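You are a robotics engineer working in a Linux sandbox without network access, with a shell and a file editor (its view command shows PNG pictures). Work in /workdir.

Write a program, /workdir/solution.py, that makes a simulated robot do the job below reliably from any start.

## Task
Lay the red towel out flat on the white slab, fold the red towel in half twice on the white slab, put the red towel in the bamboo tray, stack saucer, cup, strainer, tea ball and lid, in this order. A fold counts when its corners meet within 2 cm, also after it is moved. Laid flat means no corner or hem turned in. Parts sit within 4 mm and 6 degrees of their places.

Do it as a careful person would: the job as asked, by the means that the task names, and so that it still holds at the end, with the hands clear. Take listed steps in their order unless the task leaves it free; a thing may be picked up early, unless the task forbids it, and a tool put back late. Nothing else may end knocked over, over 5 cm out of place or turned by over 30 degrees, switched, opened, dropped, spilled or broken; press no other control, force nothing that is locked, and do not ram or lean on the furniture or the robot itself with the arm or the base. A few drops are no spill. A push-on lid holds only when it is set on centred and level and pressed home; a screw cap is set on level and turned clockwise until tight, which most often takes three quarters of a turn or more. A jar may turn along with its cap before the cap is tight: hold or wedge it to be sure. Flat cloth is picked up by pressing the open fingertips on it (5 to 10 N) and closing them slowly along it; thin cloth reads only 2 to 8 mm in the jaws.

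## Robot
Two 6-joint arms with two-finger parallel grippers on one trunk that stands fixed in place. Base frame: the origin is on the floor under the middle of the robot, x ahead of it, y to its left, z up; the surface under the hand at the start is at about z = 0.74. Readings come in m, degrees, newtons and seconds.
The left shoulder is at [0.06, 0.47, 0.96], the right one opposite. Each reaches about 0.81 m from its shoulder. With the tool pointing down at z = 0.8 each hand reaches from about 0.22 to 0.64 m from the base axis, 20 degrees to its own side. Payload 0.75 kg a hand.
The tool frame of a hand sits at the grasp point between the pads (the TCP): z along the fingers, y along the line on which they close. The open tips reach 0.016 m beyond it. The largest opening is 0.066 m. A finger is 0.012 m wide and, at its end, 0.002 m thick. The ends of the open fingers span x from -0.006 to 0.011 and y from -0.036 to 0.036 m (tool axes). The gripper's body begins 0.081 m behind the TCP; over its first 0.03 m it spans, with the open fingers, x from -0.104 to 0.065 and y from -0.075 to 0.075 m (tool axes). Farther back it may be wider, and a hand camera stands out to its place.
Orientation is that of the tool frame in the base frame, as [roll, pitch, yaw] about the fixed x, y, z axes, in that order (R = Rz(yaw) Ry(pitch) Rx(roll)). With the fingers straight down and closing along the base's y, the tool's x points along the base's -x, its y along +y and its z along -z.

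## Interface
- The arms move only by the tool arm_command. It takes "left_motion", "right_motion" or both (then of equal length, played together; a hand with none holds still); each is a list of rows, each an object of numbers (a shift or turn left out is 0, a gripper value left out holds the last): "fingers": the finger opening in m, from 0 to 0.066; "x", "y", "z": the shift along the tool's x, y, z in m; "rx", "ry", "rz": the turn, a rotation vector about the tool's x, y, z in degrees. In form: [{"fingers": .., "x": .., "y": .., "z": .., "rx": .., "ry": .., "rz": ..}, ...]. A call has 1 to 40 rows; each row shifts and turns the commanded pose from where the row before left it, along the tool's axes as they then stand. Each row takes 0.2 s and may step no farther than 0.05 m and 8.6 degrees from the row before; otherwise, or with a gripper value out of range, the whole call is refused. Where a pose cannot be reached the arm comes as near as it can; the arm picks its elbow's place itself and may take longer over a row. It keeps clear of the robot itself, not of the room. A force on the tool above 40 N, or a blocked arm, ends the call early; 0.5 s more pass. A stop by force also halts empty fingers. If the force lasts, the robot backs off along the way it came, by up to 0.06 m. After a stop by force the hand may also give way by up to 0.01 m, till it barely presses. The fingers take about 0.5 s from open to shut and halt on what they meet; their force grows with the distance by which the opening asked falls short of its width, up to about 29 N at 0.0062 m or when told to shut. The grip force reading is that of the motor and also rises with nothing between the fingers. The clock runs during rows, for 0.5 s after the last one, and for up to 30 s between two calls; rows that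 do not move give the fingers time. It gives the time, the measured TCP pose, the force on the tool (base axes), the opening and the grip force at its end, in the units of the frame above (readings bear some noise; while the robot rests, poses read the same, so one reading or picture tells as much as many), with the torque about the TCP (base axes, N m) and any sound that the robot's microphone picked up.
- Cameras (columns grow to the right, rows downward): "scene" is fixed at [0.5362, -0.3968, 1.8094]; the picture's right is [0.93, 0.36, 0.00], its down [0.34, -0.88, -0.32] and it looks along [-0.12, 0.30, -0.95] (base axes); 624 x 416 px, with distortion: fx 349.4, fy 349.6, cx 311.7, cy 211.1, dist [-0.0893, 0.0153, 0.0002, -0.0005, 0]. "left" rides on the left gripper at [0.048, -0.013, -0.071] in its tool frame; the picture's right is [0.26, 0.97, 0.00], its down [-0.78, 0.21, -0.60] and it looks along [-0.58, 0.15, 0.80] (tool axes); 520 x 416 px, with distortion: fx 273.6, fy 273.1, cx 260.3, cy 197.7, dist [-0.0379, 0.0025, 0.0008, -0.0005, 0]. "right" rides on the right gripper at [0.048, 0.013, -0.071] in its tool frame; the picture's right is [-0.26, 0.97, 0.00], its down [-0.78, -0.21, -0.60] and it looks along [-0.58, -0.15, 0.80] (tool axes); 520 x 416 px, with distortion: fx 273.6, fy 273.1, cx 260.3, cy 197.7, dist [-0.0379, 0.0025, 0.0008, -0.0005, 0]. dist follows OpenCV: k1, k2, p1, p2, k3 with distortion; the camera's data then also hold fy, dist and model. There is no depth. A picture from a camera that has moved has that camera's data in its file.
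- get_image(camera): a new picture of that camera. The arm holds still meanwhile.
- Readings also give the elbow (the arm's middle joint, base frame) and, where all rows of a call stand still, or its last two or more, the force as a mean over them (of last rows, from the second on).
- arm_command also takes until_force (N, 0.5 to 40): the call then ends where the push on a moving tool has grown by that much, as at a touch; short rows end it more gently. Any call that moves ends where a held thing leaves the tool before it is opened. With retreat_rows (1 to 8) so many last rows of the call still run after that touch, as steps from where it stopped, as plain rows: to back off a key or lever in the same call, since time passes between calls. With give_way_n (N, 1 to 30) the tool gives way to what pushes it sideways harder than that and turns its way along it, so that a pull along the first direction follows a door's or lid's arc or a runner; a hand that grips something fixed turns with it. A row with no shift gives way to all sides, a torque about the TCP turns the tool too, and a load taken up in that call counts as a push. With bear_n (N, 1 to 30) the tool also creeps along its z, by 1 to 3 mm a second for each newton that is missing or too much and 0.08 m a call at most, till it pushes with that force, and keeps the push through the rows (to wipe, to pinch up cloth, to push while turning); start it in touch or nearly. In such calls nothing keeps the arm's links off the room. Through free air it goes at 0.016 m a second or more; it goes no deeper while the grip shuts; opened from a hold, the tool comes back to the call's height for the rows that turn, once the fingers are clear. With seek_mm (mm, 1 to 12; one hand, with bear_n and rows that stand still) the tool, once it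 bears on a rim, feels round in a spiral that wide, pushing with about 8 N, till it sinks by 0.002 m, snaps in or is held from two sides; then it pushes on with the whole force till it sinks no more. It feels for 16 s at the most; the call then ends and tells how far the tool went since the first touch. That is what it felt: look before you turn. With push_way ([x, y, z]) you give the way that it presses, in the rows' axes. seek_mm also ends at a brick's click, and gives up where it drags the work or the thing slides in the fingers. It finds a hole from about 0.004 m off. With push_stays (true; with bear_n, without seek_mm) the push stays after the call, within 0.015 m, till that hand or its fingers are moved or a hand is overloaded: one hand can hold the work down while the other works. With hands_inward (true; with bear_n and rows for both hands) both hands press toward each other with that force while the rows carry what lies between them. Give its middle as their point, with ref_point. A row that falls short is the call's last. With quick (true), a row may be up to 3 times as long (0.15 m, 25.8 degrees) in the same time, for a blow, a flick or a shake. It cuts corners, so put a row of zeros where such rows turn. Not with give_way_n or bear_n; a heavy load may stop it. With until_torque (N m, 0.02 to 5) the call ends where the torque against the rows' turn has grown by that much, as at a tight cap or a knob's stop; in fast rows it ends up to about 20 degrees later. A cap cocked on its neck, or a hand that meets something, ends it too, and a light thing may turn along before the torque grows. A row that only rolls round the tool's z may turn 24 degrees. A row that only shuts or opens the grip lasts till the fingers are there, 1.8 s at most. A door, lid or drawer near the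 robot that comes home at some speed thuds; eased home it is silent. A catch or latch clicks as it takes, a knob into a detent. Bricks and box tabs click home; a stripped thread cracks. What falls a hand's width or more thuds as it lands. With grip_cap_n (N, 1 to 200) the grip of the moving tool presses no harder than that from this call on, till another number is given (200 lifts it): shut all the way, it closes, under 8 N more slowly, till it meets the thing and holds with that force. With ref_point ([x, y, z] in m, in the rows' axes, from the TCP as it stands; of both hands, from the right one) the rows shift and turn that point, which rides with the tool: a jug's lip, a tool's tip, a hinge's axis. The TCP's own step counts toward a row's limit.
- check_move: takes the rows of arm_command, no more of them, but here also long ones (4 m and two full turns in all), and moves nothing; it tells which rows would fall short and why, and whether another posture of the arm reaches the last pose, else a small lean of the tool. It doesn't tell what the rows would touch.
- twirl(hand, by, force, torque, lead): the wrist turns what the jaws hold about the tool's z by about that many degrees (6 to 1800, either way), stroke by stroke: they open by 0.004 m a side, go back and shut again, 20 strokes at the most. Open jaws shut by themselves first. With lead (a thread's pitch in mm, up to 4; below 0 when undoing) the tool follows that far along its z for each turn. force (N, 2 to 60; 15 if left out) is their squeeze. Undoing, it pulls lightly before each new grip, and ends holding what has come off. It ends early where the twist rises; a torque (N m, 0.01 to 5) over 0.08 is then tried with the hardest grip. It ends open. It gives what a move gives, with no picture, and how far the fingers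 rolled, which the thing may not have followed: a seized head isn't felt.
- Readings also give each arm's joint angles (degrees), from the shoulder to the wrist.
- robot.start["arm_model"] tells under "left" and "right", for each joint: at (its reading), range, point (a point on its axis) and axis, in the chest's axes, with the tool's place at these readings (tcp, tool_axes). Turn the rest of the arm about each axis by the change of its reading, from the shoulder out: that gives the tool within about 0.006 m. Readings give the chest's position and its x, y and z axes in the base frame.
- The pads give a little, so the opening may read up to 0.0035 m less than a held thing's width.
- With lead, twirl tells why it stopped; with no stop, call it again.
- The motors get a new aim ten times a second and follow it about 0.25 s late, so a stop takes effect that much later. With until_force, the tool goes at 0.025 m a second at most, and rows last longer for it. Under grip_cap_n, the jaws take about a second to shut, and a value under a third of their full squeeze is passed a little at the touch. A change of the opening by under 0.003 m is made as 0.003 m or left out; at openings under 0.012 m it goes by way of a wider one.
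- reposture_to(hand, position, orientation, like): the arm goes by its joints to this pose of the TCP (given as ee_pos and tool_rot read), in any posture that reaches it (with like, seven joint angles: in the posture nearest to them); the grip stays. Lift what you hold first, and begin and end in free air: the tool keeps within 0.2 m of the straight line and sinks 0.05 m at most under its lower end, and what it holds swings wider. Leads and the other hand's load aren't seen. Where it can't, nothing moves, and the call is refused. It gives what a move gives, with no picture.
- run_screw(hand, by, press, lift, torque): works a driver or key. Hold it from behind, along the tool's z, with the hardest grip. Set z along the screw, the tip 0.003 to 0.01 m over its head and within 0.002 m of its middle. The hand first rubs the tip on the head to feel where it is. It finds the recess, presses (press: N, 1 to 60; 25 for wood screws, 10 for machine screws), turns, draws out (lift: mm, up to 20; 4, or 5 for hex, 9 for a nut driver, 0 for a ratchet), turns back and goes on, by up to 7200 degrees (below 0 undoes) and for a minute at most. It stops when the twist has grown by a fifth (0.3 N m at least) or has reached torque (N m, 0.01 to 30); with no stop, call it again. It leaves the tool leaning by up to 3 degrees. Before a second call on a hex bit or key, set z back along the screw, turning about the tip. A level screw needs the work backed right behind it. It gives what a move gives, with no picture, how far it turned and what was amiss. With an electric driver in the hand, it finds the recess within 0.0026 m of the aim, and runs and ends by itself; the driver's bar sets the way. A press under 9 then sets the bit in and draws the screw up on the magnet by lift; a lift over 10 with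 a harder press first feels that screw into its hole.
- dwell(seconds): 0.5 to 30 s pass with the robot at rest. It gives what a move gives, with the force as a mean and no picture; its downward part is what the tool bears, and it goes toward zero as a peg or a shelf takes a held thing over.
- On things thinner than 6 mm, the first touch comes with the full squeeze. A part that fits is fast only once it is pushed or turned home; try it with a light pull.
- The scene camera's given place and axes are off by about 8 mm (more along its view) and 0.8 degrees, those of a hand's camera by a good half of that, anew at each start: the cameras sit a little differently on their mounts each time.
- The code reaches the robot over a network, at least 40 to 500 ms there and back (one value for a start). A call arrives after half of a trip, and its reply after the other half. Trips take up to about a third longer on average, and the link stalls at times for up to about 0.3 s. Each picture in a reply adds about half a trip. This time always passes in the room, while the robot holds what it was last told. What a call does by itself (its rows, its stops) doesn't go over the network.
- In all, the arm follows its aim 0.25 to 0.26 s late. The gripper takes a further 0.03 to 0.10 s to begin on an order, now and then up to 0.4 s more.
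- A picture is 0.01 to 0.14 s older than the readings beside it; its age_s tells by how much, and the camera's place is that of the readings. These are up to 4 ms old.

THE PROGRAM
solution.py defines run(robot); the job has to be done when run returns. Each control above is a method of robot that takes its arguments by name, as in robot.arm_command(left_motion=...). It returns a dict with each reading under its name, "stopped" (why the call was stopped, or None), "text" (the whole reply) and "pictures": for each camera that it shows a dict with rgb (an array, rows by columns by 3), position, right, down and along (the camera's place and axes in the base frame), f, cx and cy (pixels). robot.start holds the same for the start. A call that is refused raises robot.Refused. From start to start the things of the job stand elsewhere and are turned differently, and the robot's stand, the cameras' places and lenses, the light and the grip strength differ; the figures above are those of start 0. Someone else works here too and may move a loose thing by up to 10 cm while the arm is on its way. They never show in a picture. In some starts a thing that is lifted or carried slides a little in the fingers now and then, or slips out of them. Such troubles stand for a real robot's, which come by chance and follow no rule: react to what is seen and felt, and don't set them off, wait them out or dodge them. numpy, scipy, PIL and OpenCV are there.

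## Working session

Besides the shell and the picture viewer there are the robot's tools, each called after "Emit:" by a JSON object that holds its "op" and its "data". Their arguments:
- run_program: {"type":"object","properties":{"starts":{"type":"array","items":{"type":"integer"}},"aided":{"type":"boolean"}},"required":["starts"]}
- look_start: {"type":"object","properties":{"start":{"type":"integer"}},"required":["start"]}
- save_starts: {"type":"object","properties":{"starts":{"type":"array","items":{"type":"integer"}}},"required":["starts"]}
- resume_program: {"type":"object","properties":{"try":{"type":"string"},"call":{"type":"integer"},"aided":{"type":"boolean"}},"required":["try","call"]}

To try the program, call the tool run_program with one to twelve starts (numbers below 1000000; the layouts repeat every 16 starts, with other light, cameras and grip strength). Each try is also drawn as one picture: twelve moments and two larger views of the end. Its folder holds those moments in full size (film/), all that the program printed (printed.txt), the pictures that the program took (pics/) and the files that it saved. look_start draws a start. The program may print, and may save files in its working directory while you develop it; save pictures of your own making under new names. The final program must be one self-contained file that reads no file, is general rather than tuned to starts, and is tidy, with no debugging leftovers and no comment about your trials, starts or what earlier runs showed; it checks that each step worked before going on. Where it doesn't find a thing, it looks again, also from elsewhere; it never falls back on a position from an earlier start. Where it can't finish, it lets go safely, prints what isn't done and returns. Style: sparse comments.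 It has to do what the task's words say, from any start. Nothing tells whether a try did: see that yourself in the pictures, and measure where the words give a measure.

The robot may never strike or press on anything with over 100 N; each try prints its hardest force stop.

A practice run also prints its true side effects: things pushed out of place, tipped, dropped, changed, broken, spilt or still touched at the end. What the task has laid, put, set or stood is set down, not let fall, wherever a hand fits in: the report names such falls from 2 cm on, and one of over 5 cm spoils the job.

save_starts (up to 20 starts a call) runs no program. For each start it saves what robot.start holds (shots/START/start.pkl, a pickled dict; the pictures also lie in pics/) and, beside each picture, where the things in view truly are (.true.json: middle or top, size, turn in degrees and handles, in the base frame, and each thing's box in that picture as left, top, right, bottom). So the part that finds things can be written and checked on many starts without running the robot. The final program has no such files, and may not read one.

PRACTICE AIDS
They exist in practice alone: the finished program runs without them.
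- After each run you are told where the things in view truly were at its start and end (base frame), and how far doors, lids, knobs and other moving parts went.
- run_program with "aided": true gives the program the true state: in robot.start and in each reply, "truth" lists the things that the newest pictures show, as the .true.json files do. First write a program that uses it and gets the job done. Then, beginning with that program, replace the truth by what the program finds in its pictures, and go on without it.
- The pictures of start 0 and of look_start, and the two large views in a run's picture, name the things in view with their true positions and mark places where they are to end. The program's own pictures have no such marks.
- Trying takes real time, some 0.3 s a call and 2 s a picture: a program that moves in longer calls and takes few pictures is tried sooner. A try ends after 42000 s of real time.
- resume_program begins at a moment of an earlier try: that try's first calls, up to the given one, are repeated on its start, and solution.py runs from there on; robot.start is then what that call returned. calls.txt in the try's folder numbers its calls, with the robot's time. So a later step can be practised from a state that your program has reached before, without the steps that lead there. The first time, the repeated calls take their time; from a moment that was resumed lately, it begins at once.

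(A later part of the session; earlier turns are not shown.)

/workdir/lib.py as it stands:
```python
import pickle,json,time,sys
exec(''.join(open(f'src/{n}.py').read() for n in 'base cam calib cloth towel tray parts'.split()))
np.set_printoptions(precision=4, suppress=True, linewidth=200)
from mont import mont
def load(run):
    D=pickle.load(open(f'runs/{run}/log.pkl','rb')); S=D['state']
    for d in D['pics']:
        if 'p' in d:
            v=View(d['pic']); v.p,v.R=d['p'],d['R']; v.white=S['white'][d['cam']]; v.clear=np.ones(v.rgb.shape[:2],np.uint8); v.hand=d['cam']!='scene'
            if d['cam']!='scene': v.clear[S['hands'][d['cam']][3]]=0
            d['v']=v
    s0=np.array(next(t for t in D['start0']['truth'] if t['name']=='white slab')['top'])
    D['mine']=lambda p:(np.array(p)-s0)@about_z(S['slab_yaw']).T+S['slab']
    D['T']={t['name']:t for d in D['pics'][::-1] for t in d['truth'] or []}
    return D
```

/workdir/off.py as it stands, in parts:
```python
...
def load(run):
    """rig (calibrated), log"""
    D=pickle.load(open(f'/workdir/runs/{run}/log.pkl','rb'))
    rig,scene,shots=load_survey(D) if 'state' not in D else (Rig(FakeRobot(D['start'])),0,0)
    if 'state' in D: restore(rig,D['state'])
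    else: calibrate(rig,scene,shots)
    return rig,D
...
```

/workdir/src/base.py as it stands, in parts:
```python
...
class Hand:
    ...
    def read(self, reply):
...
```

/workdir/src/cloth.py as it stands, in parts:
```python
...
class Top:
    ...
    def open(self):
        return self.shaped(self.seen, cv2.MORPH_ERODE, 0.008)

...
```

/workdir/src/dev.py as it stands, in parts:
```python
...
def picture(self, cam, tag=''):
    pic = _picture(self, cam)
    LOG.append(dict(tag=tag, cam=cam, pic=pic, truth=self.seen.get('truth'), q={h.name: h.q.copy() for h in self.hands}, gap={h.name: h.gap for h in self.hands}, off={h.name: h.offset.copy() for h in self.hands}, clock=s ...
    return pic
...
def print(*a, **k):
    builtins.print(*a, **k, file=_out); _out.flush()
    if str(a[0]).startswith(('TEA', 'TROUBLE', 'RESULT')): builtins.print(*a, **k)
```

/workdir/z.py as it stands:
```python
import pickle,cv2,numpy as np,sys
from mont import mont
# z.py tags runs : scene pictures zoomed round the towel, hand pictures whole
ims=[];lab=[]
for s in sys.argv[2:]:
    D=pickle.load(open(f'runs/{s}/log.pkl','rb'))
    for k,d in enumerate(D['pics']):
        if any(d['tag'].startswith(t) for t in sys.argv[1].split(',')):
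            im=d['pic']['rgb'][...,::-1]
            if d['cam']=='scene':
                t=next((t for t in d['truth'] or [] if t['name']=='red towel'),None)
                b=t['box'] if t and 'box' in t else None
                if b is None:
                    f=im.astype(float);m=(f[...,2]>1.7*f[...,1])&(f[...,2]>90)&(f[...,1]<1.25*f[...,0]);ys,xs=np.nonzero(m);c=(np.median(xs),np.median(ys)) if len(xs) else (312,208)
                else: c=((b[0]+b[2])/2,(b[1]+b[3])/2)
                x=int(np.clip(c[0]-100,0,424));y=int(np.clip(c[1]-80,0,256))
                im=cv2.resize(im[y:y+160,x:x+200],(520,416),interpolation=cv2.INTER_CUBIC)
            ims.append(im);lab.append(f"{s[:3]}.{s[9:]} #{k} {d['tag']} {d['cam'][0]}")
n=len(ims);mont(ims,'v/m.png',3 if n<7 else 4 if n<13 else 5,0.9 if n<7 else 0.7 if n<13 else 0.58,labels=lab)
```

```bash
cd /workdir && cat src/tea.py
```

```text
# ---------------------------------------------------------------- stacking the tea things

OVERVIEWS = [(0.25, 0.3, 0), (0.42, 0.24, 0), (0.4, 0.42, -30), (0.27, 0.16, 0), (0.5, 0.36, 0), (0.28, 0.44, 0)]
STAND = (0.185, 0.095)      # front of the robot's platform, and its top over the table


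def hide(view, points):
    pixels = view.pixels(points)
    pixels = pixels[pixels[:, 0] > -1e3]
    if len(pixels) > 2:
        cv2.fillConvexPoly(view.clear, cv2.convexHull(pixels.round().astype(np.int32)), 0)


def look_past(rig, h, tag=''):
    """A view with the fingers masked as they stand, and with them what they hold, which is measured anew."""
    view = rig.look(h, tag)
    tip, R = h.pose
    ends = np.array([[(x, y, z) for x in xs for y in (-0.001, thick)] for xs, thick, z in (((-0.007, 0.007), 0.003, 0.001), ((-0.028, 0.024), 0.034, -0.07))])
    view.clear[:] = 1
    for side in (-1, 1):
        hide(view, tip + (np.linspace(*ends, 15).reshape(-1, 3) + [0, h.gap / 2, 0]) * [1, side, 1] @ R.T)
    if h.load:
        part, foot, axis = h.load[0], tip + R @ h.load[1], R @ h.load[2]
        if part is not BALL:
            fits = [fit_rings([view], part, foot, axis, *doubt) for doubt in ((0.004, 0.0015, 0.2), (0.01, 0.004, 8.0))]
            fit = fits[int(np.nan_to_num(fits[1][2]) > np.nan_to_num(fits[0][2]) + 0.15)]
            if np.linalg.norm(fit[0] - foot) > 0.0025 or fit is fits[1] or not fit[2] > 0.55: print('   in hand', tag, ((fit[0] - foot) * 1000).round(1), np.degrees(fit[1] - axis).round(1), np.round([f[2] for f in fits], 2), h.gap, off_truth(rig, part, *fit[:2]))
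            if fit[2] > 0.5:
                foot, axis = fit[:2]
                h.load = (part, R.T @ (foot - tip), R.T @ axis)
        hide(view, np.concatenate([foot + z * axis + (part.radius + 0.001) * ROUND @ upright(axis).T for z in (0, part.rings[0, 1])]))
    return view


def room(rig, h, tip, R, gap, but):
    """Least distance from the hand in this pose to the tea things, the table and the robot's platform."""
    centres, radii = h.balls(tip, R, gap)
    gaps = [np.hypot(np.maximum(centres[:, 0] - STAND[0], 0), np.maximum(centres[:, 2] - rig.table - STAND[1], 0)) - radii,
            (centres[:, 2] - radii - rig.table - BOARD_TOP)[radii > 0.012]]
    for part in PARTS:
        if part.foot is not None and part not in but:
            aside = np.linalg.norm(centres[:, :2] - part.foot[:2], axis=1) - part.radius
            gaps.append(np.hypot(np.maximum(aside, 0), np.maximum(centres[:, 2] - part.foot[2] - part.height, 0)) - radii)
    return float(np.concatenate(gaps).min())


def under(part):
    return [part] + (under(part.base) if part.base else [])


def seat_of(part):
    return at(part.base.foot, SAUCER.foot[2] + sum(p.seat for p in under(part)))


def gripping(part, foot, axis, yaw, tilt):
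    R = upright(axis) @ tool(yaw, tilt)
    return foot + part.grip[1] * axis + part.grip[2] * R[:, 2], R


def opening(part):
    return min(OPEN, part.grip[0] + 0.02)


def plan_grip(rig, h, part):
    """Yaw and tilt of the grip, and the yaw at the stack, that leave the most room and are nearest to upright."""
    def best_yaw(foot, axis, tilt, but):
        ways = []
        for off in range(-90, 91, 15):
            tip, R = gripping(part, foot, axis, h.bearing(foot) + off, tilt)
            poses = [tip, tip + 0.03 * UP + 0.02 * R[:, 0], tip + 0.06 * UP]
            if all(h.reaches(p, R, 1.5) for p in poses):
                free = min(room(rig, h, p, R, opening(part), but) for p in poses)
                ways.append((min(free, 0.012) + min(free, 0.002) * 4 - 4e-5 * abs(off), h.bearing(foot) + off))
        return max(ways, default=(-1, 0))

    plans = []
    for tilt in range(-9, 50, 3):
        (a, yaw), (b, yaw_there) = best_yaw(part.foot, part.axis, tilt, under(part) if stacked(part, 0.03) else [part]), best_yaw(seat_of(part), UP, tilt, under(part))
        plans.append((a + b - 2e-4 * abs(tilt), yaw, tilt, yaw_there))
    if max(plans)[0] < 0:
        raise Trouble(f'the {part.name} cannot be gripped where it is')
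    return max(plans)[1:]


def stacked(part, within):
    return part.base is not None and part.base.foot is not None and dist(part.foot, part.base.foot) < within


def seated(part, within):
    return stacked(part, within) and part.axis[2] > np.cos(np.radians(5)) and abs(part.foot[2] - seat_of(part)[2]) < 0.0035


def has(h, part):
    return -0.0055 < h.gap - part.grip[0] < 0.0025


def move(rig, h, path, **options):
    """Raises Slip if the hand loses its load on the way."""
    for _ in range(2):
        played = rig.go({h: path}, **options)
        if h.load and not has(h, h.load[0]):
            raise Slip
        if played or not h.load:
            break
        path = path[-2:]


def travel(rig, h, tip, R):
    """Up, across over all the tea things, and down."""
    now, R_now = h.goal
    gap, hanging = (None, np.linalg.norm(h.load[1])) if h.load else (OPEN, 0.0)
    height = max([p.foot[2] + p.height for p in PARTS if p.foot is not None] + [rig.table + 0.08]) + hanging + 0.03
    if dist(now, tip) < 0.04 and np.linalg.norm(turn_between(R_now, R)) < 0.3:
        move(rig, h, [(tip, R, gap)], step=0.02, rest=1)
    else:
        move(rig, h, [(at(now, max(now[2], height)), None, gap), (at(tip, max(tip[2], height)), R), (tip, R)], step=0.025, rest=1)


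def likeliest(rig, views, part, centre, half, in_turn=True):
    """The part's foot: on the table or the board, clear of the others, or in its seat if that is ready."""
    taken = [(p.foot, p.radius) for p in PARTS if p.foot is not None and p is not part]
    found = [spot(views, part, centre, (rig.table, rig.table + BOARD_TOP), taken, half)]
    if in_turn and part.base:
        foot, score = spot(views, part, seat_of(part), [seat_of(part)[2]], (), 0.07)
        found += [(foot, score)] * (foot is not None and dist(foot, seat_of(part)) < 0.025)
    if in_turn: print('   spot', part.name, found)
    return max(found, key=lambda f: f[1])[0]


def search(rig, h, parts, views=3):
    """Finds these parts in pictures from above."""
    seen = []
    for x, y, yaw in OVERVIEWS[:views]:
        travel(rig, h, np.array([x, y, rig.table + 0.3]), tool(yaw))
        seen.append(look_past(rig, h, 'over'))
    for part in parts:
        part.foot, part.axis = None, UP
    for part in sorted(parts, key=[SAUCER, CUP, LID, STRAINER, BALL].index):
        part.foot = likeliest(rig, seen, part, (0.5, 0.3), 0.34, len(parts) == 1)


def inspect(rig, h, part, R=None):
    """A close look at the part where it was last seen. Gives the view if it is there, and updates its pose."""
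    for again in range(2):
        inside = part is BALL and stacked(part, 0.02)
        top = part.foot + (STRAINER.height if inside else part.height) * UP
        R = h.lean(top + 0.05 * UP) if R is None else R
        if h.load:
            tip = top + R @ [0.025, 0.08, -0.12]
        else:
            tip = top + R @ ([0.03, 0, -0.12] if part is SAUCER else [0, 0, -0.085] if inside else [0.012, 0, -0.07])
        travel(rig, h, at(tip, max(tip[2], rig.table + 0.18 * bool(h.load))), R)
        view = look_past(rig, h, 'see ' + part.name)
        if inside:
            part.foot = ball_in(view, seat_of(part))
            if part.foot is not None: print('   ball', ((part.foot - seat_of(part)) * 1000).round(1), off_truth(rig, part, part.foot, UP))
            return None if part.foot is None else view
        levels = [seat_of(part)[2]] if stacked(part, 0.012) else sorted([rig.table, rig.table + BOARD_TOP], key=lambda z: abs(z - part.foot[2]))
        if part is BALL:
            levels = [rig.table + BOARD_TOP * on_board(view, part.foot)]
        foot, axis, support = measure([view], part, part.foot, levels[:1] if h.load and not again else levels)
        if not support > 0.75 or stacked(part, 0.02): print('   see', part.name, foot, 'tilt %.0f support %.2f' % (np.degrees(np.arccos(axis[2])), support), off_truth(rig, part, foot, axis))
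        if support > 0.58:
            if not (h.load and dist(foot, part.foot) < 0.003):
                part.foot, part.axis = foot, axis
            return view
        guess = likeliest(rig, [view], part, part.foot, 0.15)
        if guess is None or dist(guess, part.foot) < 0.005:
            return None
        part.foot, part.axis = guess, UP


def locate(rig, h, part, R=None):
    for views in (0, 3, 6):
        if views:
            search(rig, h, [part], views)
        view = part.foot is not None and inspect(rig, h, part, R)
        if view:
            return view
    raise Trouble(f'the {part.name} was not found')


def pick(rig, h, part):
    """Grips and lifts the part, and gives the yaw for the hand at the stack; None if it has to be tried again."""
    yaw, tilt, yaw_there = plan_grip(rig, h, part)
    tip, R = gripping(part, part.foot, part.axis, yaw, tilt)
    wide = part.grip[0] > 0.05
    back = 0.02 * wide * unit(R[:, 0] - R[:, 0] @ part.axis * part.axis)
    travel(rig, h, tip + back + (part.height - part.grip[1] + part.grip[2] + 0.02) * part.axis, R)
    foot, _, support = fit_rings([look_past(rig, h, 'above')], part, part.foot, part.axis, 0.006, 0.0004, 0.4)
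    if not support > 0.5:
        print('   above', ((foot - part.foot) * 1000).round(1), round(support, 2))
        return None
    tip = gripping(part, foot, part.axis, yaw, tilt)[0]
    rig.go({h: [(None, None, opening(part)), (tip + back, R)]}, step=0.008)
    if wide:
        rig.settle([h], 0.001, 4, 0.002)
        rig.go({h: (tip, R)}, step=0.006)
    rig.settle([h], 0.0015, 5, 0.001 if part is BALL else 0.002)
    e = h.tip - tip
    rig.fingers([h], 0, grip_cap_n=part.grip[3])
    print('   at grip', (e * 1000).round(1), 'tilt', tilt, 'gap', h.gap, rig.last[h.name + '_grip_force'])
    if not has(h, part):
        rig.fingers([h], opening(part))
        rig.go({h: (h.goal[0] + 0.05 * UP,)}, step=0.012)
        return None
    tip, R = h.pose
    pad = R.T @ (foot + part.grip[1] * part.axis - tip) * [1, 0, 1]
    h.load = (part, pad - part.grip[1] * R.T @ part.axis, R.T @ part.axis)
    move(rig, h, [(h.goal[0] + 0.03 * UP,)], step=0.01)
    part.foot = None
    return yaw_there


def holding(h, target, yaw):
    """The pose that holds the load level with its foot at target."""
    level = upright(h.goal[1] @ h.load[2]).T @ h.goal[1]
    R = about_z(np.radians(yaw + 90 - heading(level[:, 1]))) @ level
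    return target - R @ h.load[1], R


def place(rig, h, yaw, bias):
    """Lets the held part go just over its seat."""
    part = h.load[0]
    base, mouth = part.base, part.base.height - part.seat

    def over(height):
        return holding(h, seat_of(part) + bias + height * UP, yaw)

    for k in range(4):
        known = base.foot
        if k or dist(h.tip, known) > 0.015:
            locate(rig, h, base, over(0)[1])
        if dist(base.foot, known) > 0.003:
            print('   base moved', ((base.foot - known) * 1000).round(1))
            yaw = yaw + h.bearing(base.foot) - h.bearing(known)
            for p in under(base)[1:]:
                p.foot = p.foot + at(base.foot - known, 0)
        travel(rig, h, *over(mouth + 0.012))
        foot, _, support = fit_rings([look_past(rig, h, 'low')], SAUCER, SAUCER.foot, UP, 0.004, 0.0004, 0.4)
        print('   low', ((foot - SAUCER.foot) * 1000).round(1), round(support, 2))
        if not support < 0.15:
            break
        move(rig, h, [(h.goal[0] + 0.04 * UP,)])
    move(rig, h, [over(mouth + 0.004)], step=0.006)
    rig.settle([h], 0.001, 5, 0.002)
    tip, R = over(0.003)
    rim = seat_of(part)[2] + mouth
    tip[2] = {BALL: rim - 0.0125, STRAINER: rim + 0.002 + 0.006 * abs(R[2, 0])}.get(part, tip[2])
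    move(rig, h, [(tip, R)], step=0.006)
    rig.settle([h], 0.0008 if part is CUP else 0.0012, 8, 0.002)
    print('   down', ((h.tip - over(0)[0]) * 1000).round(1), h.force)
    rig.look(h, 'down')
    rig.fingers([h], min(OPEN, part.grip[0] + (0.0025 if part is BALL else 0.012)))
    if part is BALL:
        rig.fingers([h], 0.02)
    h.load, part.foot, part.axis = None, seat_of(part), UP
    rig.go({h: (tip + 0.04 * UP,)}, step=0.008)


def rest_ball(rig, h, spot):
    """Sets the tea ball down in the open, where it rocks onto its flat side. So it lands in the strainer without a leap."""
    travel(rig, h, *holding(h, spot + 0.02 * UP, h.bearing(spot)))
    move(rig, h, [holding(h, spot + 0.001 * UP, h.bearing(spot))], step=0.006)
    rig.settle([h], 0.003, 4, 0.001)
    rig.fingers([h], 0.04)
    h.load, BALL.foot = None, spot
    rig.go({h: (h.goal[0] + 0.04 * UP,)}, step=0.01)


def stack(rig):
    h = rig.left
    search(rig, h, PARTS)
    locate(rig, h, SAUCER)
    vacant = []
    for part in PARTS[1:]:
        print(part.name, rig.last['clock'])
        inward = at(SAUCER.foot - part.base.foot, 0)
        bias = unit(inward) * min(np.linalg.norm(inward), 0.001) * (part is STRAINER)
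        for k in range(8):
            view = locate(rig, h, part)
            if part is CUP and stacked(CUP, 0.02):
                foot, _, support = fit_rings([view], SAUCER, SAUCER.foot, UP, 0.005, 0.0004, 0.4)
                SAUCER.foot = foot if support > 0.5 else SAUCER.foot
                print('   cup off', ((CUP.foot - SAUCER.foot) * 1000).round(1), round(support, 2))
                bias = bias - 0.7 * at(CUP.foot - SAUCER.foot, 0) * seated(CUP, 0.004)
            if seated(part, {CUP: 0.0016 if k < 3 else 0.0033, BALL: 0.012}.get(part, 0.004)):
                break
            vacant += [part.foot] * (part in (CUP, STRAINER))
            try:
                yaw = pick(rig, h, part)
                spots = [p for p in vacant if all(q.foot is None or dist(p, q.foot) > q.radius + 0.04 for q in PARTS)]
                if yaw is not None and part is BALL and spots:
                    vacant = []
                    rest_ball(rig, h, min(spots, key=lambda p: dist(p, h.shoulder)))
                elif yaw is not None:
                    place(rig, h, yaw, bias)
            except Slip:
                print('   SLIP', h.gap, h.tip)
                h.load, part.foot, part.axis = None, seat_of(part) if dist(h.tip, seat_of(part)) < 0.02 else None, UP
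        else:
            raise Trouble(f'the {part.name} is not in its place')
```

View /workdir/start0/pics/000_scene.png

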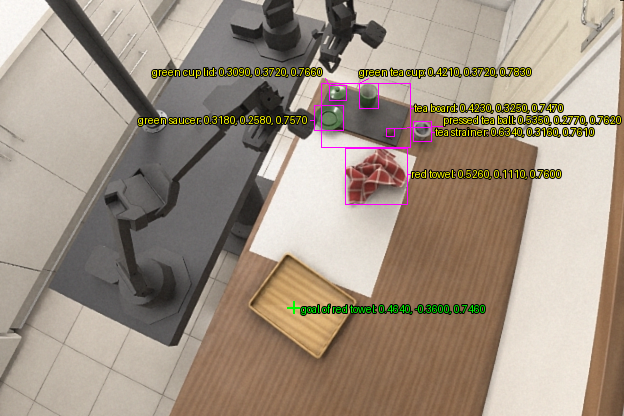

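```bash
cd /workdir && ls shots | tr '\n' ' '; ls shots/0 shots/0/pics; python3 - <<'E'
import json,glob,numpy as np
np.set_printoptions(precision=3,suppress=True,linewidth=220)
for s in range(16):
    f=glob.glob(f'shots/{s}/**/*scene*.true.json',recursive=True)
    if not f: print(s,'none'); continue
    T=json.load(open(f[0]))
    T={t['name']:t for t in (T if isinstance(T,list) else T.get('things',T))}
    g=lambda n,k=None:(np.array(T[n].get('centre') or T[n].get('top'))[:2] if n in T else None)
    print(s,'slab',g('white slab'),'tray',g('towel tray'),T['towel tray'].get('yaw'),'board',g('tea board'),'towel',g('red towel'),'min tea y',min(g(n)[1] for n in T if n.startswith(('green','tea s','pressed'))))
print(T['red towel'])
E
ls runs | tail -20; df -h . | tail -1; nproc; free -g
```

```text
0 1 10 11 12 13 14 15 2 3 4 5 6 7 8 9 shots/0:
pics
start.pkl

shots/0/pics:
000_left.json
000_left.png
000_left.true.json
000_right.json
000_right.png
000_right.true.json
000_scene.json
000_scene.png
000_scene.true.json
0 slab [ 0.448 -0.02 ] tray [ 0.464 -0.36 ] -104.0 board [0.423 0.325] towel [0.526 0.111] min tea y 0.258
1 slab [ 0.448 -0.02 ] tray [ 0.408 -0.339] -89.0 board [0.402 0.323] towel [0.51  0.071] min tea y 0.254
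2 slab [0.448 0.03 ] tray [ 0.466 -0.365] -78.0 board [0.423 0.375] towel [0.595 0.174] min tea y 0.305
3 slab [ 0.448 -0.02 ] tray [ 0.44  -0.411] -95.0 board [0.476 0.307] towel [0.507 0.099] min tea y 0.265
4 slab [0.448 0.03 ] tray [ 0.437 -0.258] -76.0 board [0.412 0.358] towel [0.569 0.129] min tea y 0.311
5 slab [ 0.498 -0.02 ] tray [ 0.433 -0.326] -94.0 board [0.484 0.323] towel [0.585 0.047] min tea y 0.241
6 slab [ 0.498 -0.02 ] tray [ 0.459 -0.415] -82.0 board [0.453 0.322] towel [0.565 0.076] min tea y 0.243
7 slab [0.448 0.03 ] tray [ 0.386 -0.348] -88.0 board [0.399 0.367] towel [0.567 0.102] min tea y 0.282
8 slab [ 0.498 -0.07 ] tray [ 0.457 -0.425] -86.0 board [0.515 0.255] towel [0.578 0.054] min tea y 0.209
9 slab [ 0.448 -0.02 ] tray [ 0.435 -0.298] -84.0 board None towel [0.563 0.052] min tea y 0.216
10 slab [ 0.448 -0.02 ] tray [ 0.421 -0.305] -81.0 board [0.405 0.295] towel [0.554 0.105] min tea y 0.254
11 slab [0.498 0.03 ] tray [ 0.462 -0.335] -120.0 board [0.474 0.365] towel [0.598 0.093] min tea y 0.312
12 slab [0.448 0.08 ] tray [ 0.447 -0.323] -94.0 board [0.427 0.386] towel [0.618 0.201] min tea y 0.316
13 slab [0.498 0.03 ] tray [ 0.5  -0.37] -73.0 board None towel [0.619 0.117] min tea y 0.299
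14 slab [ 0.448 -0.02 ] tray [ 0.449 -0.399] -77.0 board [0.401 0.316] towel [0.556 0.089] min tea y 0.229
15 slab [0.498 0.03 ] tray [ 0.483 -0.364] -106.0 board [0.478 0.37 ] towel [0.603 0.144] min tea y 0.292
{'name': 'red towel', 'centre': [0.603, 0.144, 0.762], 'corners': [[0.542, 0.079, 0.77], [0.633, 0.023, 0.756], [0.689, 0.187, 0.746], [0.569, 0.246, 0.741]], 'top_z': 0.815, 'own_corners': [[0.613, 0.263, 0.742], [0.553, 0.135, 0.741], [0.634, 0.024, 0.741], [0.643, 0.227, 0.741]], 'lies_open': 0.22, 'box': [297, 270, 389, 344]}
067_start6
067_start7
068_start10
068_start13
068_start3
068_start4
068_start6
068_start8
069_start1
069_start10
069_start2
069_start3
069_start4
069_start6
070_start1
070_start13
070_start14
070_start3
070_start4
070_start7
/dev/vda        252G  3.7G   78G   5% /
2
               total        used        free      shared  buff/cache   available
Mem:               3           0           2           0           1           3
Swap:              0           0           0
```

```bash
cd /workdir && python3 - <<'E'
import re
s=open('src/dev.py').read()
s=s.replace("LOG.append(dict(tag=tag, cam=cam, pic=pic,","LOG.append(dict(tag=tag, cam=cam, pic=dict(pic, rgb=cv2.imencode('.jpg', pic['rgb'], [cv2.IMWRITE_JPEG_QUALITY, 93, cv2.IMWRITE_JPEG_SAMPLING_FACTOR, cv2.IMWRITE_JPEG_SAMPLING_FACTOR_444])[1]),")
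open('src/dev.py','w').write(s)
s=open('lib.py').read()
s=s.replace("    for d in D['pics']:\n        if 'p' in d:","    for d in D['pics']:\n        if d['pic']['rgb'].ndim<3: d['pic']['rgb']=cv2.imdecode(d['pic']['rgb'],1)\n        if 'p' in d:")
open('lib.py','w').write(s)
s=open('z.py').read()
s=s.replace("im=d['pic']['rgb'][...,::-1]","im=d['pic']['rgb'];im=(cv2.imdecode(im,1) if im.ndim<3 else im)[...,::-1]")
open('z.py','w').write(s)
E
python3 -c "import cv2;print(cv2.__version__,cv2.IMWRITE_JPEG_SAMPLING_FACTOR_444)"; ls runs | grep -E '^01[0-9]' | tr '\n' ' '; ls runs/014_start9; python3 z.py high,tail,taut,laid,flat,end 014_start9
```

```text
4.12.0 1118481
010_start1 011_start1 012_start1 013_start1 014_start0 014_start5 014_start9 015_start9 016_start9 017_start9 018_start9 019_start9 calls.txt
film.png
log.pkl
printed.txt
solution.py
```

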